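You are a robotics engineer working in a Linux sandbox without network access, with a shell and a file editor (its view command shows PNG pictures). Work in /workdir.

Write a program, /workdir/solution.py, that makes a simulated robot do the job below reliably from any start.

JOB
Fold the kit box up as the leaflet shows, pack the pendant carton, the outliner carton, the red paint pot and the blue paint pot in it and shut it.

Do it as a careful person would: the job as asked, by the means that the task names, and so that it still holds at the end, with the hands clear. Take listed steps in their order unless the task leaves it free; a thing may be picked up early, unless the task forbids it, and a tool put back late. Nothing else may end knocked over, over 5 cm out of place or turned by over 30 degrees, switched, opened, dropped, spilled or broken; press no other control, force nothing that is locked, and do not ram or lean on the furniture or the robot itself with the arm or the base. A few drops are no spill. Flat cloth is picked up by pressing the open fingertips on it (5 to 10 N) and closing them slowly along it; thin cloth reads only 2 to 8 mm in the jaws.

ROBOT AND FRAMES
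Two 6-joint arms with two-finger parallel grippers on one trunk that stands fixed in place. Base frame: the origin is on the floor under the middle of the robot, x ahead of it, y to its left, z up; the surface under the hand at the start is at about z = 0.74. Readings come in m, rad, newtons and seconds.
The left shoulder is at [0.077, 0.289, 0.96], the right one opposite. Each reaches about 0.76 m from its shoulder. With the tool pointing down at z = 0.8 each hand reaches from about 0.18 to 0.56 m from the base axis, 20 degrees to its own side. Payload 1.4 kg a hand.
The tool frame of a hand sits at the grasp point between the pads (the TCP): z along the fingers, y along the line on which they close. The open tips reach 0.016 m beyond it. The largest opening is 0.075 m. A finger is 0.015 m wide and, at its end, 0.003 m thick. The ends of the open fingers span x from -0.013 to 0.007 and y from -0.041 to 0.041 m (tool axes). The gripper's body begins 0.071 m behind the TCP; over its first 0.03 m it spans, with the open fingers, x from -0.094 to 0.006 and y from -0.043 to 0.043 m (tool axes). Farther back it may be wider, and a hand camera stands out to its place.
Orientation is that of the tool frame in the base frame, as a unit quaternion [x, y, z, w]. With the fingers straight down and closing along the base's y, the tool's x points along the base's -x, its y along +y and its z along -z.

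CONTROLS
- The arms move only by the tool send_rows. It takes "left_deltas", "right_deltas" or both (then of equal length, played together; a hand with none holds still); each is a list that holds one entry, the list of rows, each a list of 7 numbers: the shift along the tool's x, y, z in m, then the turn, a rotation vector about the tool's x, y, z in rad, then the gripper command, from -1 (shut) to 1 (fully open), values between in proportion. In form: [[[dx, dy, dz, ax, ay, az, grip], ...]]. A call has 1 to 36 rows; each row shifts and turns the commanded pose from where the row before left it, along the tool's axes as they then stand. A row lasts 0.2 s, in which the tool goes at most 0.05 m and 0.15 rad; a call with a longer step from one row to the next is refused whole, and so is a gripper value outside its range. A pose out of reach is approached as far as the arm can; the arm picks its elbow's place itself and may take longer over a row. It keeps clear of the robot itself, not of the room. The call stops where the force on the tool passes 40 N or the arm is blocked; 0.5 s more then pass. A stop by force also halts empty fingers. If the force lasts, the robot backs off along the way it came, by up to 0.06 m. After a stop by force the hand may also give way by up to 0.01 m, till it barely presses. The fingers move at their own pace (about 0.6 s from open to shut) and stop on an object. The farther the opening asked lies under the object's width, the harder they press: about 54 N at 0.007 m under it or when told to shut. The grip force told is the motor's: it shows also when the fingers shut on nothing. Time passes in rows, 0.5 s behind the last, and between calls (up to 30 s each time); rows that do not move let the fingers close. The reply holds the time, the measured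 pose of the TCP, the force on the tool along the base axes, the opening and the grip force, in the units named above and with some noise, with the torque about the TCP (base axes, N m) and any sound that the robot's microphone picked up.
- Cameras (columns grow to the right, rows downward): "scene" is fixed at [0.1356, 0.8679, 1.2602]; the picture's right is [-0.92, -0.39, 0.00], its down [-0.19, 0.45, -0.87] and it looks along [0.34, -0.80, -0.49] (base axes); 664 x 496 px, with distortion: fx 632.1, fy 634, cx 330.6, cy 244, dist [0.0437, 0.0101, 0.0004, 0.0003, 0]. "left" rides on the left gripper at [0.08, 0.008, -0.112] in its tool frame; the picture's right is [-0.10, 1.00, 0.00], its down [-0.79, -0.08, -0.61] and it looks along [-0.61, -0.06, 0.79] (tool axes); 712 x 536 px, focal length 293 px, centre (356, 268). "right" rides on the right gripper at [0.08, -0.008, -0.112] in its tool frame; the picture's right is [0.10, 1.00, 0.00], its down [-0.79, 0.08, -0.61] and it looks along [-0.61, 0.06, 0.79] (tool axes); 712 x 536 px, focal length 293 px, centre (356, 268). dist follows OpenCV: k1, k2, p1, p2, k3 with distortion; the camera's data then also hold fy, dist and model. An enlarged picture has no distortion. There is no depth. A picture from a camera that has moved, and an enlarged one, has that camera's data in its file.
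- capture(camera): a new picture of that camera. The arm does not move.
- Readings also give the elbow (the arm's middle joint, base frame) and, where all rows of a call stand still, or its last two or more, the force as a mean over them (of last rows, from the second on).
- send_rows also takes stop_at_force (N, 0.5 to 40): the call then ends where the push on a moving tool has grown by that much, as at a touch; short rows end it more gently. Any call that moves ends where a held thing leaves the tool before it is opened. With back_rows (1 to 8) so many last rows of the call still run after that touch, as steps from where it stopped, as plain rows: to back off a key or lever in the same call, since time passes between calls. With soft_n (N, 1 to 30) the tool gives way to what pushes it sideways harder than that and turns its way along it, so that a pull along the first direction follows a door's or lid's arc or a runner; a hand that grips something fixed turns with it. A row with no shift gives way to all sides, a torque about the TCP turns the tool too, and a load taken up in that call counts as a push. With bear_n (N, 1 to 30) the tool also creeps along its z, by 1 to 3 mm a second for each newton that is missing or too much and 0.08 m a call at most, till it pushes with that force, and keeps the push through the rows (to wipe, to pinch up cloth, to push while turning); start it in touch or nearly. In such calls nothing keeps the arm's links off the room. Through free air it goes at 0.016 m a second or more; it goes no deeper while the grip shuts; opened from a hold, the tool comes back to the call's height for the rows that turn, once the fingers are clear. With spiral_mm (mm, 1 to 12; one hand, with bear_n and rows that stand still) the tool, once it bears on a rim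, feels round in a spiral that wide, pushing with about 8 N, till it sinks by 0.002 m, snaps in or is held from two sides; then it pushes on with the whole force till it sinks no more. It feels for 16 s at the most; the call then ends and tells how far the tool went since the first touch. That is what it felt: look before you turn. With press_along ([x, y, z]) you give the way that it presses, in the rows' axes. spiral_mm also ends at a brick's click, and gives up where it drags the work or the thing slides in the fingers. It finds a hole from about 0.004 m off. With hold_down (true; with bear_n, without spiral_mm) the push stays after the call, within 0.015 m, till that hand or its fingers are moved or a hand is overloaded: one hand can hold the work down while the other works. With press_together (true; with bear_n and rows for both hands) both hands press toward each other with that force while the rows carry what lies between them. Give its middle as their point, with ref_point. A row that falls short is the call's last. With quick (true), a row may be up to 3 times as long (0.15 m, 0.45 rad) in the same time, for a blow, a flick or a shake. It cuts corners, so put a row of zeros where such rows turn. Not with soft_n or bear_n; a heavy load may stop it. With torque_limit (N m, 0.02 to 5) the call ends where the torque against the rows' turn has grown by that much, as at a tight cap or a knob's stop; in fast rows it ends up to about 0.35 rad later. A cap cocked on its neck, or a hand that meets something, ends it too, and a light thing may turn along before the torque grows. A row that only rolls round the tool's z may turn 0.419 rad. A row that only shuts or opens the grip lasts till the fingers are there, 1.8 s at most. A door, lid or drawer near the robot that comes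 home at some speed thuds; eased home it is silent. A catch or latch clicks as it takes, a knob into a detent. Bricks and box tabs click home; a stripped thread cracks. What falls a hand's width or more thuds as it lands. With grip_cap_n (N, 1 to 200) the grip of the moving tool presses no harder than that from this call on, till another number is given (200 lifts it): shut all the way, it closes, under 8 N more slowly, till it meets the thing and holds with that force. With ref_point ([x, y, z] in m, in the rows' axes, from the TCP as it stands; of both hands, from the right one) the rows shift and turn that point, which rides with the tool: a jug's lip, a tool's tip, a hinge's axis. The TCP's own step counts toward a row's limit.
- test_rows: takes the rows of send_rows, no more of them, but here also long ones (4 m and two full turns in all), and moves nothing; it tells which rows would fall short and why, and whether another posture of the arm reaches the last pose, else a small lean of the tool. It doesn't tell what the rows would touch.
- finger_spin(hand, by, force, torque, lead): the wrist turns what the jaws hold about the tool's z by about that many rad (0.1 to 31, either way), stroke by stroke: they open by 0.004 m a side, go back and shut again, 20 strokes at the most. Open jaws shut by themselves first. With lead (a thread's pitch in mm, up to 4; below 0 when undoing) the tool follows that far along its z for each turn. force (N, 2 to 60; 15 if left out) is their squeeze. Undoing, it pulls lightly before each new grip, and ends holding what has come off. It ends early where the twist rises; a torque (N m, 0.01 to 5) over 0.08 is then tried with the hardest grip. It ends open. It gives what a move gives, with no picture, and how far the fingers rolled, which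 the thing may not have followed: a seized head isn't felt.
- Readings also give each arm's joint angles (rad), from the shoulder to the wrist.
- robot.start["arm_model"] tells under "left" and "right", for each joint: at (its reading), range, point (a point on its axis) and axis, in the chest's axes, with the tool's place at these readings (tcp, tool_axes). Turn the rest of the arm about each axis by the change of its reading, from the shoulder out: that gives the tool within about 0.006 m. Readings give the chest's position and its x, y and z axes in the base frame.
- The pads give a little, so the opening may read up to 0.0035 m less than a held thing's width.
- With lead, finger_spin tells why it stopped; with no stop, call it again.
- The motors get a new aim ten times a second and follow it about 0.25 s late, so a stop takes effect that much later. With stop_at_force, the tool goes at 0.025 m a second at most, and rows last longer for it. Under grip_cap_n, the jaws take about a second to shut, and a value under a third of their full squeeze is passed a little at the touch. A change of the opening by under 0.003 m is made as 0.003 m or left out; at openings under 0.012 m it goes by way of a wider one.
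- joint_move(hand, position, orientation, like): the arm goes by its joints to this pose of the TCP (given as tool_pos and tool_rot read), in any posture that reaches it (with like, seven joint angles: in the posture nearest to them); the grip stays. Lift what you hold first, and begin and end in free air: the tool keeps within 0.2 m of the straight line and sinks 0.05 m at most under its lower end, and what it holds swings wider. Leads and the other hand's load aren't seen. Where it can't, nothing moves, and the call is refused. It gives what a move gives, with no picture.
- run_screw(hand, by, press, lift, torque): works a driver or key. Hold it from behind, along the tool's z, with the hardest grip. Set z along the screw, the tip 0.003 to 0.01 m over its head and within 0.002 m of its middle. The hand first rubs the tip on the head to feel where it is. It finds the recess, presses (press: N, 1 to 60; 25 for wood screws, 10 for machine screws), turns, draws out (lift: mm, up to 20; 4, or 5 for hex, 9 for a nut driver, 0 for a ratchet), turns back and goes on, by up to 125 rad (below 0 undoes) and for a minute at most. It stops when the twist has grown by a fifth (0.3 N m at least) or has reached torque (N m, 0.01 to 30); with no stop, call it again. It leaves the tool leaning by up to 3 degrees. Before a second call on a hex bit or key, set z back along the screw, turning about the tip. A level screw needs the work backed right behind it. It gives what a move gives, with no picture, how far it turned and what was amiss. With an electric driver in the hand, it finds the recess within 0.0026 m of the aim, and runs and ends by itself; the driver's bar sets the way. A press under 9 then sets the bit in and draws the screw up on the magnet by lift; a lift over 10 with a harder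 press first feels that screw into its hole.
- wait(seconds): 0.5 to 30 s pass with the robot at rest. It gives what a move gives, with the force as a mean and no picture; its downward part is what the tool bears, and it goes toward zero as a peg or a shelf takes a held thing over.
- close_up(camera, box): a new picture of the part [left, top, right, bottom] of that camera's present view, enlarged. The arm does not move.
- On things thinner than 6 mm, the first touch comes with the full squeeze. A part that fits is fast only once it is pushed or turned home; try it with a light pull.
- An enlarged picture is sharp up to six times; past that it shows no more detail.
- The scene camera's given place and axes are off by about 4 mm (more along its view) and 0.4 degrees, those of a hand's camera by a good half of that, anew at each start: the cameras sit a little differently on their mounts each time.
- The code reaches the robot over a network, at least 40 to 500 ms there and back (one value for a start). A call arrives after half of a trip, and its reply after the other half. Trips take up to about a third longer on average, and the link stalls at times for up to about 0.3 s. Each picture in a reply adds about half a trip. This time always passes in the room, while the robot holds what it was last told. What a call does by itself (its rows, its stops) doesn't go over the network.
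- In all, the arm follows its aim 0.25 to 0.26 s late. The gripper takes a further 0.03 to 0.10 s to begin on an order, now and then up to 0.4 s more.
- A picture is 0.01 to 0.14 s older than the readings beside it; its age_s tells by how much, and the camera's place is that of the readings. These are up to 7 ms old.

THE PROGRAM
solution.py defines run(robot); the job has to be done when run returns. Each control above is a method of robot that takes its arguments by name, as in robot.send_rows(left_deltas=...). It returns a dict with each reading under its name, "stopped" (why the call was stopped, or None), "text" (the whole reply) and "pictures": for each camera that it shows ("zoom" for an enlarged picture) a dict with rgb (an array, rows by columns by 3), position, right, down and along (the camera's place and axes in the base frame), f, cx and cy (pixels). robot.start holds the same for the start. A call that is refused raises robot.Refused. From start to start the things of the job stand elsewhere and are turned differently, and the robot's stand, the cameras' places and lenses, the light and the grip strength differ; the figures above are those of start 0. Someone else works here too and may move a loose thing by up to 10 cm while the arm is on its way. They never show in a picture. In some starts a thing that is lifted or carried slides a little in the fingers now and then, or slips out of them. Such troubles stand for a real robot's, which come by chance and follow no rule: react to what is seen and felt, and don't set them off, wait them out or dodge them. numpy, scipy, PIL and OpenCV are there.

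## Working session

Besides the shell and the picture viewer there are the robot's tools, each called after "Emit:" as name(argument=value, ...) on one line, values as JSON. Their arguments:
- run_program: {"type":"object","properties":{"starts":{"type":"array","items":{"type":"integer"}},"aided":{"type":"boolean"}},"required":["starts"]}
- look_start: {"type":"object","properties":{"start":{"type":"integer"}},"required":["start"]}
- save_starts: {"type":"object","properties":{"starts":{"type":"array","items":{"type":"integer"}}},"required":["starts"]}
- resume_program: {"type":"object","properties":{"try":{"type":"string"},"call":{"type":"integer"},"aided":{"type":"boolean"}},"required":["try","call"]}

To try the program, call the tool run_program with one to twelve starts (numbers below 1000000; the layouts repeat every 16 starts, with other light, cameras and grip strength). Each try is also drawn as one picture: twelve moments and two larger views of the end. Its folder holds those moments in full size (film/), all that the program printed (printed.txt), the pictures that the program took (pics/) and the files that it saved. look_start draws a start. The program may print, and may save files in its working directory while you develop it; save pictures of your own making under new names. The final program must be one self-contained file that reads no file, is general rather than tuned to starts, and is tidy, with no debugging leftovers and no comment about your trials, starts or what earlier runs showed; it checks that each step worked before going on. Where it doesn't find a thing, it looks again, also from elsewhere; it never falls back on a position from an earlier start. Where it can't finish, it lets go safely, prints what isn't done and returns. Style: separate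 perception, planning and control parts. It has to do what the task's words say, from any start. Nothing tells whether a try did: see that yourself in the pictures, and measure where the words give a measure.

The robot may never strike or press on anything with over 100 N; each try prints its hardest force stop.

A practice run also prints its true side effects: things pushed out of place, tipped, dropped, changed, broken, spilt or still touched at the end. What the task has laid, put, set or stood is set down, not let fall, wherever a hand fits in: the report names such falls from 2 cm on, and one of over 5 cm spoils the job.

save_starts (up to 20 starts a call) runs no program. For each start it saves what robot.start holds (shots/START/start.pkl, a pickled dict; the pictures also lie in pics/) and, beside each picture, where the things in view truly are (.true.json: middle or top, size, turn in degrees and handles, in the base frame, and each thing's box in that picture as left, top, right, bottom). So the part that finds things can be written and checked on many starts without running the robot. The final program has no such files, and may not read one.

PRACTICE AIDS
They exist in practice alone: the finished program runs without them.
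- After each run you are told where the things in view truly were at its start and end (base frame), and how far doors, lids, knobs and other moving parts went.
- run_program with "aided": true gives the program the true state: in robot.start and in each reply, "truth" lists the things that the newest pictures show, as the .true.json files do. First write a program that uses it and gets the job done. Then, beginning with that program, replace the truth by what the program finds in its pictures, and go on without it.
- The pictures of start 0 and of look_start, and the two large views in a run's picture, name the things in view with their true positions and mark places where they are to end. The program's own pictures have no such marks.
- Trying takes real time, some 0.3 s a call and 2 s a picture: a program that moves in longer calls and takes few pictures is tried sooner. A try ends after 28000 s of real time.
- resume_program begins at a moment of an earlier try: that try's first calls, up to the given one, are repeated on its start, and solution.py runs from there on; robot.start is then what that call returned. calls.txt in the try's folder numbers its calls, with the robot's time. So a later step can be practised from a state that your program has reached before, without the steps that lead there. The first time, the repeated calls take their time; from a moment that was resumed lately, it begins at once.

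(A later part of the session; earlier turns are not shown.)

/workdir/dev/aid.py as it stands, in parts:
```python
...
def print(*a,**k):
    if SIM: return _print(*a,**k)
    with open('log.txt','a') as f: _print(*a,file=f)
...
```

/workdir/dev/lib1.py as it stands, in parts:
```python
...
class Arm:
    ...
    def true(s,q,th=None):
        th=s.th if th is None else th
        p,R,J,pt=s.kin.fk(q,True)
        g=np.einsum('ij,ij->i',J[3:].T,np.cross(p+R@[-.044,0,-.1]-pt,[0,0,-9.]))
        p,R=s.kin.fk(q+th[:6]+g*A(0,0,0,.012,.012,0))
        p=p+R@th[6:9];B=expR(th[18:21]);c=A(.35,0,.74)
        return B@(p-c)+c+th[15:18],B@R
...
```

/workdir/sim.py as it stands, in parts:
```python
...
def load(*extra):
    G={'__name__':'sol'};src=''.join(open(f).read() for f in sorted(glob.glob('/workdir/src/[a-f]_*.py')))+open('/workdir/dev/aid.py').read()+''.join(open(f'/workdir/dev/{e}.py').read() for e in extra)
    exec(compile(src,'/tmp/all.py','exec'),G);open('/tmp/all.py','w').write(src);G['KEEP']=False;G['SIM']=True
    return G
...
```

```bash
cd /workdir; sed -n 1,330p src/c_perception.py
```

```text
# ======================================================================================
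# Perception
# ======================================================================================

BEAM_FRONT, BEAM_TOP = 168.0, 858.0  # the beam that carries the arms
COARSE = 4  # pixels to one pixel of a coarse picture


def hand_hulls(opening):
    """Sets of points in the tool frame whose hulls cover what the camera sees of its own hand."""
    def section(side, height, back, thickness):
        return block_points((6, back), (side * opening / 2, side * (opening / 2 + thickness)), (TIP[2] - height,))

    sections = (0, -7, 3), (25, -28, 6), (48, -52, 15), (74, -88, 25)
    wide = opening / 2 + 24
    return ([np.vstack([section(side, *a), section(side, *b)]) for side in (1, -1) for a, b in zip(sections, sections[1:])]
            + [block_points((-94, 6), (-wide, wide), (-57, -70)), block_points((-94, 6), (-45, 45), (-70, -92)),
               block_points((-75, -8), (-34, 34), (-90, -150))])


@dataclass
class Camera:
    eye: np.ndarray
    axes: np.ndarray
    focal: float
    centre: np.ndarray

    def local(self, points):
        return (points - self.eye) @ self.axes

    def project(self, points):
        local = self.local(points)
        return local[..., :2] / np.maximum(local[..., 2:], 12.0) * self.focal + self.centre

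    def onto_level(self, pixels, z):
        rays = np.column_stack([(pixels - self.centre) / self.focal, np.ones(len(pixels))]) @ self.axes.T
        return self.eye + rays * (z - self.eye[2]) / np.minimum(rays[:, 2:], -1e-3)

    def canvas(self, shrink=1):
        return np.zeros((round(2 * self.centre[1] / shrink), round(2 * self.centre[0] / shrink)), np.uint8)

    def cover(self, hulls, shrink=1):
        """Mask of the pixels that the hulls of sets of points cover."""
        mask = self.canvas(shrink)
        for points in hulls:
            if self.local(points)[:, 2].max() > 20:
                cv2.fillConvexPoly(mask, cv2.convexHull(np.int32(self.project(points) / shrink)), 1)
        return mask


def look_up(image, pixels, outside=0.0):
    """The image's values at pixels (an array of rows of them)."""
    if not pixels.size:
        return np.zeros(pixels.shape[:-1] + image.shape[2:])
    return cv2.remap(image, np.float32(pixels), None, cv2.INTER_LINEAR, borderValue=(outside,) * 3)


def brownness(rgb):
    red, green, blue = np.moveaxis(rgb, -1, 0)
    return np.minimum(red - blue, 1.9 * (green - blue)) / (red + blue + 12)


def free_pixels(camera, hulls):
    return np.float32(1 - cv2.dilate(camera.cover(hulls), np.ones((17, 17), np.uint8)))


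def hulls_of_arm(arm, q, opening):
    p, R = arm.true_pose(q)
    cube = block_points(*[(-0.9, 0.9)] * 3)
    return ([p + hull @ R.T for hull in hand_hulls(opening)]
            + [middle + radius * cube for middle, radius in zip(*arm.spheres(q, opening)) if radius > 11])


class View:
    """A picture of a hand's camera, and what its colours tell."""

    def __init__(self, arm, opening, picture, obstacles=()):
        R = camera_axes(picture) @ arm.lens_turn.T
        self.arm, self.opening, self.q = arm, opening, arm.joints(np.array(picture["position"]) * 1e3 - R @ arm.lens, R)
        p, R = arm.true_pose(self.q)
        own = [p + hull @ R.T for hull in hand_hulls(opening)]
        beam = block_points(np.linspace(-100, BEAM_FRONT - 8, 4), np.linspace(-430, 430, 12), (775, BEAM_TOP))
        self.free = free_pixels(self.camera(), [*own, beam, *obstacles])
        body = picture["rgb"][-110:-10, 290:420].mean((0, 1))  # the hand's body has no colour
        self.rgb = cv2.GaussianBlur(np.float32(picture["rgb"] * (body.mean() / body)), (0, 0), 0.7)
        self.light = np.log(self.rgb.min(-1) + 8)
        self.light -= np.median(self.light[self.free > 0])

    @cached_property
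    def shows(self):
        """For some kinds of surface, an image that is 1 where they show and -1 elsewhere."""
        red, green, blue = np.moveaxis(self.rgb, -1, 0)
        brown = brownness(cv2.GaussianBlur(self.rgb, (0, 0), 1.5))
        kinds = {"card": (brown - 0.15) / 0.07,
                 "table": (np.maximum(-brown, brown - 0.11) - 0.04) / 0.04,
                 "red": ((red - np.maximum(green, blue)) / (red + 10) - 0.45) / 0.15,
                 "blue": ((blue - red) / (blue + 10) - 0.46) / 0.12,
                 "green": ((green - np.maximum(red, blue)) / (green + 30) - 0.18) / 0.2}
        return {kind: np.clip(image, -1, 1) * self.free for kind, image in kinds.items()} | {"light": self.light}

    @cached_property
    def flutes(self):
        red = self.rgb[..., 0]
        filled = cv2.morphologyEx(red, cv2.MORPH_CLOSE, np.ones((13, 13), np.uint8))
        return cv2.GaussianBlur(np.maximum((filled - red) / (filled + 10) - 0.12, 0), (0, 0), 1.2) * self.free

    @cached_property
    def near_flutes(self):
        return cv2.dilate(cv2.GaussianBlur(self.flutes, (0, 0), 1.5), np.ones((5, 5), np.uint8))

    @cached_property
    def coarse_card(self):
        return cv2.resize(self.shows["card"], None, fx=1 / COARSE, fy=1 / COARSE, interpolation=cv2.INTER_AREA)

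    def camera(self, errors=None):
        return Camera(*self.arm.camera_pose(self.q, errors), self.arm.focal, self.arm.centre)


# --- The box's edges as a camera sees them ---------------------------------------------

class Rims:
    """Points along the outlines of all panels, in the flat blank."""

    STEP = 4.0

    def __init__(self):
        rows = []
        for index, panel in enumerate(PANELS.values()):
            corners = np.array(panel.outline, float)
            for a, b in zip(corners, np.roll(corners, -1, 0)):
                count, along = max(int(np.linalg.norm(b - a) / self.STEP), 1), unit(b - a)
                rows += [(*a + (b - a) * k / count, along[1], -along[0], index, k > 0) for k in range(count)]
        rows = np.array(rows)
        self.points, self.outward, self.panel, self.straight = rows[:, :2], rows[:, 2:4], np.int32(rows[:, 4]), rows[:, 5] > 0
        beyond = self.points + self.outward
        cut = ~np.any([inside_polygon(panel.outline, beyond) for panel in PANELS.values()], 0)
        self.fluted = cut & self.straight & (np.abs(self.outward[:, 0]) > 0.8)  # these cuts show the dark flutes
        self.starts = np.flatnonzero(np.diff(self.panel)) + 1
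        self.low, self.high = (np.array([end(panel.outline, 0) for panel in PANELS.values()]) for end in (np.min, np.max))
        self.hangs_on = np.array([[name in family(crease) for crease in CREASES] for name in PANELS])[self.panel]

    def of(self, names):
        return self.hangs_on[:, [CREASES.index(name) for name in names]].any(1)


RIMS = Rims()


class Outline:
    """The rims of a box in a camera's picture."""

    def __init__(self, box, camera):
        self.box, self.camera = box, camera
        self.turns, self.shifts = (np.array(each) for each in zip(*box.frames().values()))
        R = self.turns[RIMS.panel]
        self.middle = apply(R[..., :2], RIMS.points) + self.shifts[RIMS.panel]
        self.outward, self.normal = apply(R[..., :2], RIMS.outward), R[..., 2]
        self.toward = unit(camera.eye - self.middle)
        self.facing = (self.toward * self.outward).sum(1)

    def mask(self, shrink):
        mask = self.camera.canvas(shrink)
        for face in (CARD / 2, -CARD / 2):
            pixels = np.clip(self.camera.project(self.middle + face * self.normal), -9e3, 9e3)
            for polygon in np.split(np.int32(((pixels + 0.5) / shrink - 0.5) * 16), RIMS.starts):
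                cv2.fillPoly(mask, [polygon], 1, shift=4)
        return mask

    def marks(self, points, chosen):
        """For chosen points: index, place, pixel, outward normal in the picture, pixels a mm along the rim."""
        index = np.flatnonzero(chosen & (self.camera.local(points)[:, 2] > 40))
        points, project = points[index], self.camera.project
        pixels = project(points)
        along = project(points + np.cross(self.normal[index], self.outward[index])) - pixels
        normals = unit(along[:, ::-1] * (1, -1) + 1e-9)
        normals *= np.sign(((pixels - project(self.middle[index] - 3 * self.outward[index])) * normals).sum(1))[:, None]
        return index, points, pixels, normals, along

    def borders(self):
        """Marks on the rims that border on the background."""
        side = -np.sign((self.toward * self.normal).sum(1) * self.facing)
        marks = self.marks(self.middle + CARD / 2 * side[:, None] * self.normal, RIMS.straight)
        beyond = (marks[2][:, None] + vec(4, 8)[:, None] * marks[3][:, None] - 0.5) / 2
        clear = look_up(np.float32(self.mask(2)), beyond, 1.0).max(1) < 0.5
        return [each[clear] for each in marks]

    def flutes(self):
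        """Marks on the fluted cuts that show."""
        marks = self.marks(self.middle, RIMS.fluted & (self.facing > 0.3))
        point = (marks[1][None] + 0.6 * self.outward[marks[0]] - self.shifts[:, None]) @ self.turns
        eye = (self.camera.eye - self.shifts)[:, None] @ self.turns
        crossed = point[..., 2] * eye[..., 2] < 0
        hit = (point + (eye - point) * (point[..., 2] / np.where(crossed, point[..., 2] - eye[..., 2], 1))[..., None])[..., :2]
        blocked = crossed & (hit > RIMS.low[:, None] - 1).all(-1) & (hit < RIMS.high[:, None] + 1).all(-1)
        blocked[RIMS.panel[marks[0]], np.arange(len(marks[0]))] = False
        return [each[~blocked.any(0)] for each in marks]


def sweep_across(image, pixels, normals, along, offsets):
    """The image's values across rims, each averaged over a flute's period along its rim."""
    across = pixels[:, None] + offsets[:, None] * normals[:, None]
    return np.mean([look_up(image, across + step * along[:, None]) for step in (-2.8, -0.9, 0.9, 2.8)], 0)


def strongest(strength, offsets, radius):
    """For each row, the offset of the peak and its height. Near peaks are preferred."""
    rows = np.arange(len(strength))[:, None]
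    peak = np.argmax(strength * np.exp(-0.5 * (offsets / radius) ** 2), 1)[:, None]
    near = np.clip(peak + np.arange(-3, 4), 0, len(offsets) - 1)
    weights = np.maximum(strength[rows, near] - 0.5 * strength[rows, peak], 0) + 1e-9
    return (offsets[near] * weights).sum(1) / weights.sum(1), strength[rows, peak][:, 0]


def find_borders(view, marks, radius):
    """How far along their normals the card ends; nan where it doesn't."""
    offsets = np.arange(-radius - 3, radius + 3.1, 0.5)
    brown = brownness(sweep_across(view.rgb, *marks[2:], offsets))
    free = sweep_across(view.free, *marks[2:], offsets) > 0.99
    fall = (brown[:, :-6] - brown[:, 6:]) * ((brown[:, :-6] > 0.14) & (brown[:, 6:] < 0.17) & free[:, :-6] & free[:, 6:])
    offset, strength = strongest(fall, offsets[3:-3], radius)
    return np.where(strength > 0.1, offset, np.nan)


def find_flutes(view, marks, radius):
    offsets = np.arange(-radius, radius + 0.1, 0.5)
    offset, strength = strongest(sweep_across(view.flutes, *marks[2:], offsets), offsets, radius)
    return np.where(strength > 0.05, offset, np.nan)


def in_sight(free, marks):
    seen = look_up(free, marks[2][:, None] + vec(-1, 1)[:, None] * marks[3][:, None]).min(1) > 0.99
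    return [each[seen] for each in marks]


def agreement(view, box, camera):
    """How well a box explains a picture, roughly in mm^2."""
    outline = Outline(box, camera)
    pixel = COARSE * np.linalg.norm(camera.eye - box.origin) / camera.focal
    marks = in_sight(view.free, outline.flutes())
    dark = look_up(view.near_flutes, marks[2][None])[0]
    return (outline.mask(COARSE) * view.coarse_card).sum() * pixel ** 2 + 30 * np.clip((dark - 0.04) / 0.04, -1, 1).sum()


def find_fingertips(view):
    """Pairs of a point of the tool and its pixel, for those open fingertips that stand out clearly."""
    camera, (p, R) = view.camera(), view.arm.true_pose(view.q)
    light, found = np.log(view.rgb.mean(-1) + 8), []
    shifts = np.stack(np.meshgrid(*[np.arange(-14, 14.1, 0.25)] * 2), -1)
    for side in (1, -1) if view.opening > 30 else ():
        def pixel(thickness, height, x=6.0):
            return camera.project(p + R @ (TIP + vec(x, side * (view.opening / 2 + thickness), -height)))

        def contrast(marks, outward):
            return np.mean([np.minimum(look_up(light, mark + shifts + outward) - look_up(light, mark + shifts - outward), 0.9)
                            for mark in marks], 0)

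        across = unit(pixel(1, 0) - pixel(0, 0))
        heights = (3, 5, 7, 9, 11)
        edges = np.array([contrast([pixel(0, 0, x) for x in (3, 1, -1, -3, -5)], -across),
                          contrast([pixel(3 + 0.12 * height, height) for height in heights], across),
                          contrast([pixel(thickness, 0) for thickness in (1, 1.5, 2)], vec(0, -1))])
        best = np.argmax(np.maximum(edges, 0).prod(0))
        if edges.reshape(3, -1)[:, best].min() > 0.15:
            found.append((TIP + vec(6, side * (view.opening / 2 + 1.5), 0), pixel(1.5, 0) + shifts.reshape(-1, 2)[best]))
    return found


class Tracker:
    """Kalman filter over the box's place, the angles of its creases and the errors of both arms."""

    PLACE, ANGLES = np.arange(3), 3 + np.arange(len(CREASES))
    ERRORS = {name: 3 + len(CREASES) + i * len(Arm.ERROR_SPREAD) + np.arange(len(Arm.ERROR_SPREAD)) for i, name in enumerate(HANDS)}
    ENOUGH = 0.6  # share of the outline that a picture has to confirm
    RADII = 45, 32, 24, 16, 10, 8, 6, 5, 4, 3  # pixels within which edges are sought

    def __init__(self, arms):
        self.arms = arms
        spread = np.r_[np.ones(3), np.full(len(CREASES), 0.2), Arm.ERROR_SPREAD, Arm.ERROR_SPREAD]
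        self.state, self.covariance = np.zeros(len(spread)), np.diag(spread ** 2)
        for name, arm in arms.items():  # the readings are about right in front of each shoulder
            place = vec(350, -300, 850) * arm.mirror
            q = arm.joints(place, DOWN)
            slopes = np.zeros((3, len(spread)))
            slopes[:, self.ERRORS[name]] = self.camera_slopes(lambda errors: arm.true_pose(q, errors), arm.errors)[:3]
            self.adopt(*self.solve(self.state, slopes, place - 3 * Z - arm.true_pose(q)[0], 1 / vec(3, 3, 8) ** 2))

    def adopt(self, state, covariance):
        self.state, self.covariance = state, covariance
        for name, arm in self.arms.items():
            arm.errors = state[self.ERRORS[name]]

    def box(self, state=None):
        state = self.state if state is None else state
        return Box(turn(Z, state[2]), vec(*state[:2], TABLE), dict(zip(["base"] + CREASES, [0.0, *state[self.ANGLES]])))

    def angles(self, names):
        return self.ANGLES[[CREASES.index(name) for name in names]]

    def reset(self, index, values, spread):
        state, covariance = self.state.copy(), self.covariance.copy()
        covariance[index], covariance[:, index] = 0, 0
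        state[index], covariance[index, index] = values, np.square(spread)
        self.adopt(state, covariance)

    def forget_posture(self, hand):
        self.reset(self.ERRORS[hand][Arm.LOCAL], 0, Arm.ERROR_SPREAD[Arm.LOCAL])

    def expect(self, box, shift=8.0, swivel=3.0):
        """The box has been handled, and should now be like this."""
        angles = np.array([box.angles[name] for name in CREASES])
        self.reset(self.PLACE, (*box.origin[:2], box.yaw), (shift, shift, swivel))
        fixed = np.isin(CREASES, list(LATCHED)) & box.latched
        self.reset(self.ANGLES, angles, np.where(fixed, 0.4, np.interp(angles, (4, 20), (0.4, max(swivel, 3.0)))))

    @staticmethod
    def camera_slopes(pose, errors):
        """How a pose shifts and turns with each of the arm's errors."""
        p, R = pose(errors + np.vstack([np.zeros(len(errors)), np.diag(Arm.ERROR_SPREAD * 1e-3)]))
        return (np.column_stack([p[1:] - p[0], log_rot(R[1:] @ R[0].T)]) / (Arm.ERROR_SPREAD[:, None] * 1e-3)).T

    def solve(self, state, slopes, misses, weights):
        """The state and its covariance after measurements that miss their values at this state."""
        inverse = np.linalg.inv(self.covariance)
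        covariance = np.linalg.inv(inverse + slopes.T @ (slopes * weights[:, None]))
        return state + covariance @ (slopes.T @ (weights * misses) + inverse @ (self.state - state)), covariance

    def slopes(self, outline, marks, hand, camera_slopes):
        """How the marks move along their normals with each part of the state, and how far they may be off."""
        index, points, _, normals, _ = marks
        camera, box = outline.camera, outline.box
```

```bash
cd /workdir; sed -n 331,530p src/c_perception.py; python3 - <<'E'
import json,glob
f=sorted(glob.glob('shots/0/pics/*.true.json'))[0]
for t in json.load(open(f))['things']:
    if 'side' in t['name'] or 'wall' in t['name']: print(t)
E
```

```text
        local = camera.local(points)
        scale = camera.focal / local[:, 2]
        pull = np.column_stack([normals, -(normals * local[:, :2]).sum(1) / local[:, 2]]) * scale[:, None] @ camera.axes.T
        moment = np.cross(points, pull)
        pivots, axes = box.hinges()
        slopes = np.zeros((len(index), len(self.state)))
        slopes[:, :2] = pull[:, :2]
        slopes[:, 2] = np.radians(moment[:, 2] - np.cross(box.origin, pull)[:, 2])
        slopes[:, self.ANGLES] = np.radians(moment @ axes.T - pull @ np.cross(axes, pivots).T) * RIMS.hangs_on[index]
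        slopes[:, self.ERRORS[hand]] = -np.column_stack([pull, moment - np.cross(camera.eye, pull)]) @ camera_slopes
        return slopes, 0.8 + 0.7 * scale

    def fit(self, view, state, radii, ignored=()):
        """Fits the state to a picture, searching ever closer. Also tells for each mark on the outline if it was met."""
        hand, covariance = view.arm.name, self.covariance
        for radius in radii:
            errors = state[self.ERRORS[hand]]
            outline = Outline(self.box(state), view.camera(errors))
            camera_slopes = self.camera_slopes(lambda e: view.arm.camera_pose(view.q, e), errors)
            parts = []
            for marks, find, doubt in ((outline.borders(), find_borders, 1.0), (outline.flutes(), find_flutes, 2.5)):
                marks = in_sight(view.free, [each[~RIMS.of(ignored)[marks[0]]] for each in marks])
                if len(marks[0]) and (find is find_borders or radius <= 8):
                    slopes, noise = self.slopes(outline, marks, hand, camera_slopes)
                    parts.append((slopes, doubt * noise, find(view, marks, radius), np.full(len(noise), find is find_borders)))
            if not parts:
                return state, covariance, np.zeros(0, bool)
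            slopes, noise, misses, border = (np.concatenate(each) for each in zip(*parts))
            found, misses, better = ~np.isnan(misses), np.nan_to_num(misses), state
            for width in (1.0, 0.5, 0.25, 0.25):
                left = misses - slopes @ (better - state)
                weights = found / (1 + (left / (width * radius + 0.5)) ** 2) ** 2 / (noise * max(radius / 4, 1)) ** 2
                better, covariance = self.solve(state, slopes, misses, weights)
            state = better
        return state, covariance, (found & (np.abs(left) < noise))[border]

    def see_fingertips(self, views):
        """Tells where the camera sits on the hand, from views with fully open jaws."""
        arm, sightings = views[0].arm, [each for view in views for each in find_fingertips(view)]
        for side in (1, -1):
            points, pixels = (np.array([each[i] for each in sightings if each[0][1] * side > 0]) for i in (0, 1))
            agreeing = [np.linalg.norm(pixels - pixel, axis=1) < 1.5 for pixel in pixels]
            if max(map(sum, agreeing), default=0) < 2:
                continue
            chosen = max(agreeing, key=sum)
            errors = arm.errors + np.vstack([0 * arm.errors, np.diag(Arm.ERROR_SPREAD * 1e-3)])
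            seen = np.array([Camera(*arm.lens_pose(each), arm.focal, arm.centre).project(points[chosen].mean(0)) for each in errors])
            slopes = np.zeros((2, len(self.state)))
            slopes[:, self.ERRORS[arm.name]] = (seen[1:] - seen[0]).T / (Arm.ERROR_SPREAD * 1e-3)
            self.adopt(*self.solve(self.state, slopes, pixels[chosen].mean(0) - seen[0], np.full(2, 3.0)))

    def scan(self, views, loose):
        """Sets creases that may have any angle to those that explain the pictures best."""
        fitted = []
        for view in views:
            self.forget_posture(view.arm.name)
            state = self.fit(view, self.state, self.RADII[:-3], loose)[0]
            fitted.append((view, self.box(state), view.camera(state[self.ERRORS[view.arm.name]])))
        angles = {name: self.box().angles[name] for name in loose}

        def worth(name, angle):
            return (sum(agreement(view, box.folded(angles | {name: angle}), camera) for view, box, camera in fitted)
                    - 5 * abs(angle - self.box().angles[name]))

        for name in (*loose, *loose[-2::-1]):
            angles[name] = max(np.r_[angles[name], 0:116:6], key=partial(worth, name))
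        self.reset(self.angles(loose), list(angles.values()), 7.0)

    def see(self, view, radius=24):
        """Takes a picture in, if the box can be fitted to it. Gives the share of the box's outline that was met,
        or None if too little of it is in sight."""
        self.forget_posture(view.arm.name)
        state, covariance, met = self.fit(view, self.state, [each for each in self.RADII if each <= radius])
        share = met.mean() if len(met) >= 40 else None
        if share and share >= self.ENOUGH:
            self.adopt(state, covariance)
        return share

    def foresee(self, hand, q, free, wanted):
        """How unsure the wanted parts of the state would be after a picture from these joint angles."""
        arm = self.arms[hand]
        outline = Outline(self.box(), Camera(*arm.camera_pose(q), arm.focal, arm.centre))
        camera_slopes = self.camera_slopes(lambda errors: arm.camera_pose(q, errors), arm.errors)
        information = np.linalg.inv(self.covariance)
        for marks, doubt in ((outline.borders(), 1.0), (outline.flutes(), 4.0)):
            slopes, noise = self.slopes(outline, in_sight(free, marks), hand, camera_slopes)
            information += slopes.T @ (slopes / (doubt * noise[:, None]) ** 2)
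        return np.linalg.slogdet(np.linalg.inv(information)[np.ix_(wanted, wanted)])[1]


# --- Finding things in maps of the table -----------------------------------------------

class Survey:
    """Maps of level planes, made of some views."""

    def __init__(self, views, middle=(450, 0), half=(550, 800), cell=5.0):
        self.views, self.cell = views, cell
        self.grid = np.stack(np.meshgrid(*(m + np.arange(-h, h, cell) for m, h in zip(middle, half)), indexing="ij"), -1)

    def points(self, z):
        return np.dstack([self.grid, np.full(self.grid.shape[:2], z)])

    def map(self, kind, z):
        """The mean of what the views show at each cell; near views count more."""
        points, total, weight = self.points(z), 0.0, 1e-6
        for view in self.views:
            camera = view.camera()
            pixels, local = camera.project(points), camera.local(points)
            seen = (look_up(view.free, pixels) > 0.99) * (local[..., 2] > 40) * (400 / np.linalg.norm(local, axis=-1)) ** 3
            total, weight = total + seen * look_up(view.shows[kind], pixels), weight + seen
        return np.float32(total / weight)

    def match(self, parts, yaws, allowed=True):
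        """The origin and yaw at which a pattern scores best, and its score. A part of the pattern is a map and
        points (x, y); it scores the map's mean over them."""
        reach = int(max(np.linalg.norm(points[:, :2], axis=1).max() for _, points in parts) / self.cell) + 2
        best = (-np.inf, None, 0.0)
        for yaw in yaws:
            total = np.where(allowed, 0.0, -9.0)
            for image, points in parts:
                pattern = np.zeros((2 * reach + 1,) * 2, np.float32)
                cells = np.int32(np.round(points[:, :2] @ turn(Z, yaw)[:2, :2].T / self.cell)) + reach
                np.add.at(pattern, tuple(cells.T), 1 / len(points))
                total = total + cv2.filter2D(image, -1, pattern, borderType=cv2.BORDER_CONSTANT)
            if total.max() > best[0]:
                best = (total.max(), vec(*self.grid.reshape(-1, 2)[total.argmax()], TABLE), yaw)
        return best[1], best[2], best[0]


def patch(x0, x1, y0, y1, step=4.0):
    return block_points(np.arange(x0 + step / 2, x1, step), np.arange(y0 + step / 2, y1, step), (0,))


def find_table(views):
    survey = Survey(views)
    top = survey.map("table", TABLE)
    inside = np.vstack([patch(0, 25, 0, 900), patch(0, 400, 0, 25)])
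    outside = np.vstack([patch(-25, 0, -25, 900), patch(0, 400, -25, 0)])
    origin, yaw, score = survey.match([(top, inside), (-top, outside)], np.arange(-70, 71, 2))
    return Table(origin, yaw) if score > 0.5 else None


def find_leaflet(views, table):
    survey, half = Survey(views), Leaflet.WIDTH / 2
    top = survey.map("table", TABLE)
    ends = np.vstack([patch(-10, 10, y, y + 25) for y in (half + 5, -half - 30)])
    parts = [(-top, patch(0, 15, -half, half)), (top, patch(-15, 0, -half, half)), (top / 2, ends)]
    origin, yaw, score = survey.match(parts, table.yaw + np.arange(-50, 51, 2), table.support(survey.points(TABLE)) > 150)
    return Leaflet(origin, yaw) if score > 1.0 else None


def locate_box(views, box):
    """Searches the whole table for a box that is folded like this one."""
    survey, points = Survey(views), box.moved(0, 0, 0).cloud()
    levels = 25 * np.round((points[:, 2] - TABLE) / 25)
    parts = [(survey.map("card", TABLE + level) * np.float32(np.mean(levels == level)), points[levels == level])
             for level in set(levels)]
    origin, yaw, score = survey.match(parts, np.arange(-180, 180, 4))
    return box.moved(*origin[:2], yaw) if score > 0.25 else None


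def item_pattern(survey, item, z, band):
    """The rim of the label or lid of an item that stands at height z, inside and outside."""
    (length, width, height), grid = item.size, patch(-60, 60, -60, 60, survey.cell / 2)
    if item.label:
        shift = (width - item.label) / 2 * bool(item.colour)
        beyond = (np.abs(grid[:, :2] - (0, shift)) - (length / 2, item.label / 2)).max(1)
        image = survey.map("light", z + height)
    else:
        beyond = np.linalg.norm(grid, axis=1) - length / 2
        image = survey.map(item.colour, z + height - 3) / 2
    parts = [(image, grid[(beyond < 0) & (beyond > -band)]), (-image, grid[(beyond > 0) & (beyond < band)])]
    if item.label and item.colour:
        stripe = patch(-length / 2, length / 2, -width / 2, width / 2 - item.label, survey.cell / 2)
        parts.append((survey.map(item.colour, z + height) * 0.3, stripe))
    return parts


def measure_item(view, item, doubt=15):
    """The item's exact place, if the view shows it about where it is thought to be."""
    survey = Survey([view], item.origin[:2], (doubt + 56,) * 2, 1.0)
    near = np.linalg.norm(survey.grid - item.origin[:2], axis=-1) < doubt
    yaws = item.yaw + np.arange(-16, 17, 2) if item.label else [0]
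    origin, yaw, score = survey.match(item_pattern(survey, item, item.origin[2], 3), yaws, near)
    return replace(item, origin=vec(*origin[:2], item.origin[2]), yaw=yaw) if score > 0.4 else None


def find_item(views, item, possible):
    """Searches the places that are possible."""
    survey = Survey(views, (430, 0), (350, 600), 3.0)
    yaws = range(-180, 180, 10) if item.label else [0]
    origin, yaw, score = survey.match(item_pattern(survey, item, TABLE, 7), yaws, possible(survey.points(TABLE)))
    return replace(item, origin=origin, yaw=yaw) if score > 0.3 else None
{'name': 'kit box inside', 'top': [0.391, 0.136, 0.743], 'size': [0.126, 0.126], 'yaw': -17.0}
{'name': 'kit box left side', 'centre': [0.292, 0.164, 0.741], 'moves': 'turns', 'axis': [0.29, 0.96, 0.0], 'pivot': [0.317, 0.157, 0.741], 'now': -0.0, 'shut_open': [90.0, 0.0], 'box': [331, 57, 502, 163]}
{'name': 'kit box front wall', 'centre': [0.359, 0.031, 0.741], 'moves': 'turns', 'axis': [-0.96, 0.29, 0.0], 'pivot': [0.367, 0.056, 0.741], 'now': -0.0, 'shut_open': [90.0, 0.0], 'box': [262, 100, 328, 242]}
{'name': 'kit box wall top', 'centre': [0.35, 0.002, 0.741], 'moves': 'turns', 'axis': [-0.96, 0.29, 0.0], 'pivot': [0.351, 0.006, 0.741], 'now': -0.0, 'shut_open': [90.0, 0.0], 'box': [258, 103, 274, 230]}
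{'name': 'kit box inner wall', 'centre': [0.342, -0.026, 0.741], 'handles': [[0.336, -0.043, 0.741]], 'moves': 'turns', 'axis': [-0.96, 0.29, 0.0], 'pivot': [0.349, -0.001, 0.741], 'now': -0.0, 'shut_open': [90.0, 0.0], 'box': [210, 90, 268, 229]}
{'name': 'kit box back wall', 'centre': [0.422, 0.238, 0.741], 'moves': 'turns', 'axis': [0.96, -0.29, 0.0], 'pivot': [0.414, 0.212, 0.741], 'now': -0.0, 'shut_open': [90.0, 0.0], 'box': [420, 164, 520, 272]}
{'name': 'kit box right side', 'centre': [0.489, 0.104, 0.741], 'moves': 'turns', 'axis': [-0.29, -0.96, 0.0], 'pivot': [0.463, 0.112, 0.741], 'now': -0.0, 'shut_open': [90.0, 0.0], 'box': [299, 243, 417, 295]}
```

```bash
cd /workdir; cat sim.py; cat t/s1.py; cat t/rp.py; cat lg.sh; ls t dev
```

```text
"own rough physics model of blank + two soft arms, same API as the robot"
import sys,pickle,glob,os,time,numpy as np,mujoco,cv2
def load(*extra):
    G={'__name__':'sol'};src=''.join(open(f).read() for f in sorted(glob.glob('/workdir/src/[a-f]_*.py')))+open('/workdir/dev/aid.py').read()+''.join(open(f'/workdir/dev/{e}.py').read() for e in extra)
    exec(compile(src,'/tmp/all.py','exec'),G);open('/tmp/all.py','w').write(src);G['KEEP']=False;G['SIM']=True
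    return G
LIM={'side':135,'inner':155,'top':155,'front':160,'back':160,'lid':160}
f3=lambda v:' '.join('%.6f'%x for x in np.ravel(v))
class Sim:
    Refused=RuntimeError
    def __init__(s,G,pose=(367,32,4),state={},mu=.35,muf=.7,mut=.35,seed=0,err=0.,lock=(),load=0.):
        s.G=G;s.start=pickle.load(open('/workdir/shots/9/start.pkl','rb'));P=G['PANELS'];s.names=[n for n in P if n!='base'];rng=np.random.default_rng(seed);s.lock=list(lock);s.latched=False
        meshes=[];s.polys={}
        def mesh(n,pts): meshes.append(f'<mesh name="{n}" vertex="{f3(np.array(pts)/1e3)}"/>');return n
        def panel(n):
            p=P[n];o=np.array(p.outline,float);pv=np.array(p.pivot,float)
            if n=='inner': o=o[o[:,1]>-192]
            rel=pv-(np.array(P[p.parent].pivot) if p.parent else 0);area=cv2.contourArea(o.astype(np.float32))*1e-6
            g=f'<geom type="mesh" mesh="{mesh(n,[(*(v-pv),z) for v in o for z in(-1.5,1.5)])}" mass="{area*.5}" friction="{mu}" contype="1" conaffinity="7"/>'+''.join(panel(c) for c in P if P[c].parent==n)
            if not p.parent: return f'<body name="base" pos="{pose[0]/1e3} {pose[1]/1e3} .7415" euler="0 0 {np.radians(pose[2])}"><joint type="free" armature="1e-4"/>{g}</body>'
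            return f'<body name="{n}" pos="{f3(rel/1e3)} 0"><joint name="{n}" axis="{f3(p.axis)} 0" range="-.3 {np.radians(LIM.get(n.rstrip("+-"),160))}" armature="1e-4" damping=".004" solreflimit=".004 1" solimplimit=".99 .999 .001"/>{g}</body>'
        box=panel('base');arms='';act='';eq=''
        for sd in(1,-1):
            cs=lambda h,b,t:[(x,sd*y,15.5-h) for x in(6,b) for y in(0,t)]
            mesh(f'f{sd}a',cs(0,-7,3)+cs(25,-28,6));mesh(f'f{sd}b',cs(25,-28,6)+cs(48,-52,14));mesh(f'f{sd}c',cs(48,-52,14)+cs(72,-88,23))
        for h in('left','right'):
            m=np.array([1,-1 if h=='left' else 1,1.]);t='';n=0
            for j,(pos,ax) in enumerate(zip([(60,-300,960),(20,0,0),(0,0,264),(-60,0,245),(0,0,74),(0,0,0)],[2,1,1,1,0,1])):
                kp=G['STIFFNESS'][j]/1e3;a=f3(np.eye(3)[ax]*m*m[1]);I='<inertial pos="0 0 0" mass=".2" diaginertia="1e-4 1e-4 1e-4"/>'
                give=f'<joint axis="{a}" stiffness="83" damping="1" armature=".002"/>' if j in(3,4) else ''
                t+=f'<body pos="{f3(np.array(pos)*m/1e3)}" gravcomp="1">{I}<joint name="{h}{j}" axis="{a}" armature="{kp*1e-3}" damping="{kp*.08}" frictionloss="{kp*G["DEAD_BAND"][j]*rng.uniform(.8,1.2)}" solimpfriction=".99 .999 .001" solreffriction=".004 1"/>{give}'
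                act+=f'<position joint="{h}{j}" kp="{kp}"/>'
            Rz=G['Arm'].ZERO_TURN;pt=(Rz@G['Arm'].TOOL)*m;Rz=Rz*np.outer(m,m);C=f'contype="2" conaffinity="{4|(16 if h=="left" else 8)}" priority="1" friction="{muf}" mass=".02"'.replace('contype="2"',f'contype="{2|(8 if h=="left" else 16)}"')
            t+=f'<body name="{h}" pos="{f3(pt/1e3)}" xyaxes="{f3(Rz[:,0])} {f3(Rz[:,1])}" gravcomp="1"><geom type="box" pos="-.044 0 -.086" size=".05 .043 .015" {C}/><geom type="cylinder" pos="-.044 0 -.14" size=".029 .05" {C}/><geom type="capsule" fromto="0 0 -.12 .08 0 -.118" size=".008" {C}/><geom type="sphere" pos=".086 0 -.114" size=".022" {C}/>'
            for sd in(1,-1): t+=f'<body gravcomp="1"><joint name="{h}f{sd}" type="slide" axis="0 {sd} 0" range="0 .0375" armature=".5" damping="60"/>'+''.join(f'<geom type="mesh" mesh="f{sd}{k}" {C}/>' for k in'abc')+'</body>'
            arms+=t+'</body>'*7;eq+=f'<joint joint1="{h}f1" joint2="{h}f-1" solref=".004 1" solimp=".99 .999 .001"/>';act+=f'<position joint="{h}f1" kp="30000" forcerange="-108 108"/>'
        eq+='<connect name="latch" body1="inner" body2="base" anchor="0 -.0497 0" active="false" solref=".02 1"/>'
        s.m=M=mujoco.MjModel.from_xml_string(f'''<mujoco><compiler angle="radian"/><option timestep=".001" integrator="implicitfast" cone="elliptic" impratio="10"><flag multiccd="enable"/></option>
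<default><geom solref=".004 1" solimp=".98 .995 .001"/></default><asset>{"".join(meshes)}</asset><worldbody><geom type="plane" size="2 2 1" pos="0 0 .74" contype="4" conaffinity="0" friction="{mut}" priority="1"/>{box}{arms}</worldbody><equality>{eq}</equality><actuator>{act}</actuator></mujoco>''')
        s.d=D=mujoco.MjData(M);J=lambda n:M.joint(n).id;s.j=np.array([J(n) for n in s.names]);s.qa=M.jnt_qposadr[s.j];s.da=M.jnt_dofadr[s.j]
        M.eq_data[-1,3:6]=(0,-.0747,.0033);M.dof_solimp[s.da,:2]=.99,.999;M.dof_solref[s.da,0]=.004
        s.L=np.array([{'side':156,'back ear':48,'front ear':48,'front':155,'top':147,'inner':147,'back':153,'lid':145,'flap':134,'wing':140}[n.rstrip('+-')] for n in s.names])/156*rng.uniform(1-err*.1,1+err*.1,len(s.names))
        s.mx=np.array([float(state.get(n,(0,0))[0]) for n in s.names]);D.qpos[s.qa]=np.radians([state.get(n,(0,0))[1] for n in s.names])
        s.h={}
        for i,h in enumerate(('left','right')):
            a=G['Arm'](h,s.start);qa=M.jnt_qposadr[[J(f'{h}{j}') for j in range(6)]];off=rng.normal(0,1,6)*err*np.array([.004,.003,.003,.005,.005,.005])
            s.h[h]=dict(a=a,qa=qa,c=slice(7*i,7*i+6),g=7*i+6,fa=M.jnt_qposadr[[J(f'{h}f1'),J(f'{h}f-1')]],off=off,cmd=a.start_joints.copy(),grip=.075,cap=54)
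            D.qpos[qa]=D.ctrl[7*i:7*i+6]=a.start_joints+off;D.qpos[s.h[h]['fa']]=D.ctrl[7*i+6]=.0375
        if state.get('inner',(0,0))[1]>=100 and state['top'][1]>=80: s.latched=True;D.eq_active[-1]=1
        M.body_mass[M.body('base').id]+=load
        s.ang=np.zeros(len(s.names));s.step(.3);s.start={**s.start,**s.reply(),'truth':s.truth()};s.film=[]
    def place(s,rig,h,q,w=0):
        "teleport"
        H=s.h[h];s.d.qpos[H['qa']]=s.d.ctrl[H['c']]=q+H['off'];H['cmd']=q.copy();s.d.qpos[H['fa']]=s.d.ctrl[H['g']]=w/2e3;H['grip']=w/1e3;x=rig.hands[h];x.aim=x.command=q.copy();x.grip=w;rig.link.reply=s.reply()
    def step(s,T,goal={}):
        M,D=s.m,s.d;n=int(round(T/.01));a={h:D.ctrl[s.h[h]['c']].copy() for h in goal}
        for k in range(n):
            th=s.ang=np.degrees(D.qpos[s.qa]);mx=s.mx=np.maximum(s.mx,th);My=s.L*np.interp(mx,[14,40],[.19,.14]);top=np.maximum(mx,14);rest=np.maximum(.52*top-7,0)
            M.jnt_stiffness[s.j]=.89*My/np.radians(top-rest);M.qpos_spring[s.qa]=np.radians(rest);M.dof_frictionloss[s.da]=.11*My*np.interp(mx,[14,30],[.4,1])
            for h,H in s.h.items():
                if h in goal: D.ctrl[H['c']]=a[h]+(goal[h]+H['off']-a[h])*(k+1)/n
                D.ctrl[H['g']]+=np.clip(H['grip']/2-D.ctrl[H['g']],-6e-4,6e-4);M.actuator_forcerange[H['g']]=-2*H['cap'],108
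            mujoco.mj_step(M,D,10)
            if not s.latched and s.gap()<LATCH: s.latched=True;D.eq_active[-1]=1
    def gap(s):
        b,i=s.d.body('base'),s.d.body('inner');return np.linalg.norm(b.xmat.reshape(3,3).T@(i.xpos+i.xmat.reshape(3,3)@(0,-.0497,0)-b.xpos)-(0,-.0747,.0033))*1e3
    def reply(s):
        r=dict(stopped=None,text='',time_s=s.d.time)
        for h,H in s.h.items():
            r[h+'_joint angles']=list(np.insert(s.d.qpos[H['qa']]-H['off'],2,0));r[h+'_opening']=s.d.qpos[H['fa']].sum();r[h+'_gripper_force']=max(-s.d.actuator_force[H['g']]/2,0)
        return r
    def send_rows(s,grip_cap_n=None,**kw):
        rows={h:kw[h+'_deltas'][0] for h in s.h if h+'_deltas' in kw};was=s.latched
        for k in range(len(list(rows.values())[0])):
            goal={}
            for h in rows:
                H=s.h[h];r=np.array(rows[h][k]);p,R=H['a'].pose(H['cmd']);H['cmd']=goal[h]=H['a'].joints(p+R@r[:3]*1e3,R@s.G['exp_rot'](r[3:6]));H['grip']=(r[6]+1)*.0375
                if grip_cap_n: H['cap']=min(grip_cap_n,54)
            s.step(.2,goal)
        s.step(.4);return {**s.reply(),'heard':'click' if s.latched>was else ''}
    def wait(s,seconds):
        s.step(min(seconds,.5));full=(.6*s.ang+7*.876)/(.52+.48*.1236);s.mx=np.where((full>s.mx)&(s.ang>14),s.mx+(full-s.mx)*(1-np.exp(-(seconds+2)/6)),s.mx);return s.reply()
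    def truth(s):
        b=s.d.body('base');R=b.xmat.reshape(3,3);inv={v:k for k,v in s.G['NAMES'].items()}
        return [dict(name='kit box',centre=list(b.xpos),yaw=np.degrees(np.arctan2(R[1,0],R[0,0])))]+[dict(name='kit box '+inv[n],now=a) for n,a in zip(s.names,s.ang)]
    def capture(s,camera,**k): return {**s.reply(),'truth':s.truth(),'pictures':{camera:dict(rgb=None)}}
    def close_up(s,**k):
        s.film.append(s.d.qpos.copy());return s.capture('zoom')
    def draw(s,frames,view=(70,25),at=(0,-60,40),scale=1.5,cols=4,size=(320,240)):
        M,D=s.m,mujoco.MjData(s.m);ims=[];az,el=np.radians(view);d=np.array([np.cos(az)*np.cos(el),np.sin(az)*np.cos(el),np.sin(el)]);r=np.array([-np.sin(az),np.cos(az),0]);u=np.cross(d,r)
        from scipy.spatial import ConvexHull
        for q in frames:
            D.qpos[:]=q;mujoco.mj_kinematics(M,D);b=D.body('base');Rb=b.xmat.reshape(3,3);im=np.full((size[1],size[0],3),235,np.uint8);zb=np.full(im.shape[:2],-1e9);yy,xx=np.mgrid[:size[1],:size[0]]
            for g in range(M.ngeom):
                if M.geom_type[g]==7: k=M.geom_dataid[g];V=M.mesh_vert[M.mesh_vertadr[k]:][:M.mesh_vertnum[k]]
                elif M.geom_type[g]==6: V=np.array([(x,y,z) for x in(-1,1) for y in(-1,1) for z in(-1,1)])*M.geom_size[g]
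                else: continue
                V=((V@D.geom_xmat[g].reshape(3,3).T+D.geom_xpos[g]-b.xpos)@Rb*1e3-at)@np.array([r,-u,d]).T*scale+(size[0]/2,size[1]/2,0);H=ConvexHull(V);card=M.geom_contype[g]==1
                for t,e in zip(H.simplices,H.equations):
                    if e[2]<.02: continue
                    mk=cv2.fillConvexPoly(np.zeros(im.shape[:2],np.uint8),np.int32(V[t,:2]*8),1,8,3)>0;z=-(e[0]*xx+e[1]*yy+e[3])/e[2];mk&=np.minimum(z,V[t,2].max())>zb;zb[mk]=np.minimum(z,V[t,2].max())[mk]
                    im[mk]=np.array((90+g*37%60,160+g*53%50,230) if card else(150,150,150))*(.55+.45*abs(e[:3]@(.4,-.6,.7)))
            ims.append(im)
        ims+=[ims[0]*0]*(-len(ims)%cols);cv2.imwrite('/tmp/m.png',np.vstack([np.hstack(ims[i:i+cols]) for i in range(0,len(ims),cols)]))
LATCH=2.5
def trial(G,fn,quiet=False,**kw):
    G['Arm'].misreading=lambda s,q,e:e[...,:6]+0*q;G['GIVE'][:]=0,0,0,12e-6,12e-6,0
    sim=Sim(G,**kw);rig=G['begin'](sim);G['VERB']=not quiet;rig.room.box=G['SPY'].box()
    for h in rig.hands.values(): sim.place(rig,h.name,rig.parking(h))
    try: out=fn(rig)
    except G['Trouble'] as e: out='TROUBLE %s'%e
    return sim,out
TRAY={**{n+s:(135,a) for s in'+-' for n,a in(('side',67),('back ear',68),('front ear',68))}}
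def contacts(sim,only=('left','right')):
    M,D=sim.m,sim.d;b=D.body('base');Rb=b.xmat.reshape(3,3);out={}
    for i,c in enumerate(D.contact):
        f=np.zeros(6);mujoco.mj_contactForce(M,D,i,f);F=c.frame.reshape(3,3).T@f[:3];g=list(c.geom)
        nm=[M.body(M.geom_bodyid[k]).name or ('f%d'%(M.geom_bodyid[k]%2)) for k in g]
        if only and not any(n[:2] in('f0','f1') or n in only for n in nm) or 'world' in nm and not any(n[:2] in('f0','f1') for n in nm): continue
        if nm[1][:2] in('f0','f1') or nm[1] in only: F=-F;nm=nm[::-1]
        e=out.setdefault('>'.join(nm),[0,0,0]);w=np.linalg.norm(F);e[0]=e[0]+F@Rb;e[1]=e[1]+w*((c.pos-b.xpos)@Rb*1e3);e[2]+=w
    return ' '.join(f'{k} F{np.round(v[0],1)}@{np.round(v[1]/v[2]).astype(int)}' for k,v in out.items() if v[2]>.2)
import sys;sys.path.insert(0,'/workdir')
from sim import *
from multiprocessing import Pool
G=load();globals().update({k:v for k,v in G.items() if k[0]!='_' and k not in('load','run')})
st=pickle.load(open('/workdir/shots/9/start.pkl','rb'));A={h:Arm(h,st) for h in HANDS}
def box(x,y,yaw,ang): return Box(turn(Z,yaw),vec(x,y,740)).folded(ang)
def f(c):
    name,x,y,yaw=c
    return plan_ear(A,Room(box(x,y,yaw,{'side+':78,'side-':78,'inner':46})),name).score
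def desc(R):
    z=-R[:,2];L=exp_rot(np.cross(Z,z)/max(np.linalg.norm(np.cross(Z,z)),1e-9)*np.arccos(np.clip(z[2],-1,1)));Y0=L.T@R@DOWN.T
    return '(%.0f %.0f,%.0f)'%(np.degrees(np.arctan2(Y0[1,0],Y0[0,0])),*np.degrees(np.arcsin(z[:2])))
if __name__=='__main__':
  for x in (360,400):
    for name in('front ear-','front ear+','back ear-','back ear+'):
        t=time.time();B=box(x,37,0,{'side+':78,'side-':78,'inner':46});p=plan_ear(A,Room(B),name)
        print(x,name,p.hand,'%.2f'%p.score,'%.1fs'%(time.time()-t),*[desc(g.R) for g in p.path],'hold',B.local(p.holder.p),desc(p.holder.R))
def why(arm,room,path,ignore=(),others=None):
    out=[]
    for g in path:
        q=arm.true_joints(g.p-g.R@g.tip,g.R);mg=np.nan_to_num(np.minimum(q-arm.limits[0],arm.limits[1]-q),nan=-9)
        if mg.min()<.1: out.append('far' if mg.min()<-8 else 'q%d:%.2f'%(mg.argmin()+1,mg.min()));continue
        m,r=arm.spheres(q,g.grip or 0);m=m[FINGER_ENDS:];r=r[FINGER_ENDS:]
        c={'table':m[:,2]-740,'side':SIDE_LIMIT-abs(m[:,1]),'beam':np.maximum(m[:,0]-BEAM_FRONT,m[:,2]-BEAM_TOP)+10}
        if room.box is not None: c|={n:room.box.distance(m,[k for k in PANELS if k!=n]) for n in PANELS if n not in ignore}
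        if others is not None: c['other']=sphere_distance(m,others)
        k=min(c,key=lambda k:(c[k]-r).min());v=(c[k]-r).min();out.append('.' if v>10 else '%s#%d:%.0f'%(k,(c[k]-r).argmin()+FINGER_ENDS,v))
    return ' '.join(out)
def spy_paths():
    orig=G['plan_push']
    def pp(arms,room,paths,costs,places,ignore,*a):
        for h in HANDS:
            for p in paths[1::2]+paths[2::5]: print(h[0],desc(p[0].R),why(arms[h],room,p,ignore)[:200])
        return orig(arms,room,paths,costs,places,ignore,*a)
    G['plan_push']=pp
def room_of(B,corner=(200,-550),yaw=0): return Room(B,table=Table(vec(*corner,740),yaw))
import sys;sys.path.insert(0,'/workdir')
from sim import *
G=load();globals().update({k:v for k,v in G.items() if k[0]!='_' and k not in('load','run','print')})
def opened(run):
    D=pickle.load(open(glob.glob(f'/workdir/runs/{run}*')[0]+'/data.pkl','rb'));A={h:Arm(h,D['start']) for h in HANDS};T=Tracker(A)
    G['SPY']=type('S',(),dict(shots=[]))
    return D,A,T
def view_of(A,s):
    h=s['cam'];o=HANDS[h=='left'];pic=dict(s['pic']);pic['rgb']=cv2.imdecode(pic['rgb'],1)
    return View(A[h],s['ws'][h],pic,hulls_of_arm(A[o],s['q'][o],s['ws'][o]))
def draw(v,T,box=None):
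    im=np.uint8(np.clip(v.rgb*1.3,0,255))[...,::-1].copy();O=Outline(box or T.box(),v.camera())
    for p in O.camera.project(O.middle): cv2.circle(im,tuple(np.int32(p)),1,(0,255,0),-1)
    return im
#!/bin/bash
# lg.sh run [from-pattern] : logs of a run
for d in /workdir/runs/$1*; do echo "### ${d##*/}"; if [ -n "$2" ]; then sed -n "/$2/,\$p" $d/log.txt; else cat $d/log.txt; fi | cut -c1-${W:-190}; done
dev:
aid.py
ana.py
e1.py
e10.py
e11.py
e12.py
e13.py
e14.py
e15.py
e16.py
e17.py
e18.py
e19.py
e2.py
e20.py
e21.py
e22.py
e23.py
e24.py
e3.py
e4.py
e5.py
e6.py
e7.py
e8.py
e9.py
kin.py
lib0.py
lib1.py
model.py
x1.py

t:
a1.py
a2.py
a3.py
b1.py
c1.py
c2.py
c3.py
c4.py
fb.py
fr.py
l1.py
p1.py
p2.py
p3.py
p4.py
p5.py
p6.py
r1.py
rp.py
s1.py
s2.py
s3.py
s4.py
s5.py
t1.py
t2.py
t3.py
t4.py
t5.py
t6.py
t7.py
t8.py
t9.py
v1.py
v2.py
```

```bash
cd /workdir; sed -n 333,385p runs/054_start1/calls.txt | cut -c1-110; python3 - <<'E'
import pickle
D=pickle.load(open('runs/054_start1/data.pkl','rb'))
for i,s in enumerate(D['shots']):
    if 330<s['n']<430: print(i,s['n'],s['cam'],{k:round(v) for k,v in s['fresh'].items() if v>3})
E
ls runs/054_start1/pics | sed -n 1,5p; ls runs/054_start1/pics | wc -l
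```

```text
333 946.0 s capture
334 958.7 s send_rows
335 959.0 s capture
336 960.7 s send_rows
337 961.9 s send_rows
338 963.8 s send_rows
339 966.3 s send_rows
340 970.4 s send_rows
341 970.7 s capture
342 973.1 s send_rows
343 975.3 s send_rows
344 976.9 s send_rows
345 978.7 s send_rows
346 981.1 s send_rows
347 984.1 s send_rows
348 987.1 s send_rows
349 988.3 s joint_move
350 991.9 s send_rows
351 992.3 s capture
352 996.3 s send_rows
353 996.6 s capture
354 1006.2 s send_rows
355 1006.5 s capture
356 1008.2 s send_rows
357 1009.4 s send_rows
358 1010.7 s send_rows
359 1012.1 s send_rows
360 1013.9 s send_rows
361 1016.4 s send_rows
362 1019.8 s send_rows
363 1020.2 s capture
364 1022.5 s send_rows
365 1024.3 s send_rows
366 1026.2 s send_rows
367 1027.8 s send_rows
368 1029.7 s send_rows
369 1032.4 s send_rows
370 1033.8 s send_rows
371 1035.3 s send_rows
372 1036.9 s send_rows
373 1051.8 s wait
374 1053.4 s send_rows
375 1054.8 s send_rows
376 1057.1 s send_rows
377 1059.0 s send_rows
378 1061.2 s send_rows
379 1063.1 s send_rows
380 1064.5 s send_rows
381 1066.0 s send_rows
382 1067.4 s send_rows
383 1069.2 s send_rows
384 1072.8 s send_rows
385 1077.0 s send_rows
52 331 left {'back ear-': 93, 'side-': 74, 'back ear+': 88, 'side+': 81, 'front ear+': 87, 'inner': 47}
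53 333 left {'side-': 74, 'back ear-': 93, 'back ear+': 88, 'side+': 81, 'front ear+': 87, 'inner': 47}
54 335 left {'back ear-': 93, 'back ear+': 88, 'side-': 74, 'side+': 81, 'front ear+': 87}
55 341 right {'back ear+': 88, 'back ear-': 93, 'side+': 81, 'side-': 74, 'inner': 47}
56 351 right {'inner': 47, 'back ear+': 88, 'front ear+': 87, 'back ear-': 93, 'side+': 81, 'side-': 74}
57 353 left {'inner': 47, 'side-': 74, 'front ear+': 87, 'back ear-': 93, 'side+': 81, 'back ear+': 88}
58 355 left {'back ear+': 88, 'back ear-': 93, 'side+': 81, 'side-': 74, 'inner': 47}
59 363 right {'back ear-': 93, 'back ear+': 88, 'inner': 47, 'side-': 74}
60 387 left {'side-': 76, 'back ear-': 93, 'front ear+': 87, 'side+': 81, 'back ear+': 88, 'inner': 47}
61 390 left {'side-': 76, 'back ear-': 93, 'back ear+': 88, 'front ear+': 87, 'side+': 81, 'inner': 47}
62 392 left {'side+': 81, 'back ear+': 88, 'front ear+': 87, 'back ear-': 93, 'side-': 76, 'inner': 47}
63 399 right {'back ear+': 88, 'back ear-': 93, 'side+': 81, 'side-': 76, 'front ear+': 87, 'inner': 47}
64 423 left {'side-': 76, 'back ear-': 93, 'front ear+': 87, 'back ear+': 88, 'side+': 81, 'inner': 47}
65 426 right {'side-': 76, 'back ear-': 93, 'inner': 47, 'front ear+': 87}
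66 428 right {'side-': 76, 'inner': 47, 'back ear-': 93, 'front ear+': 87}
000_left.json
000_left.png
000_right.json
000_right.png
000_scene.json
152
```

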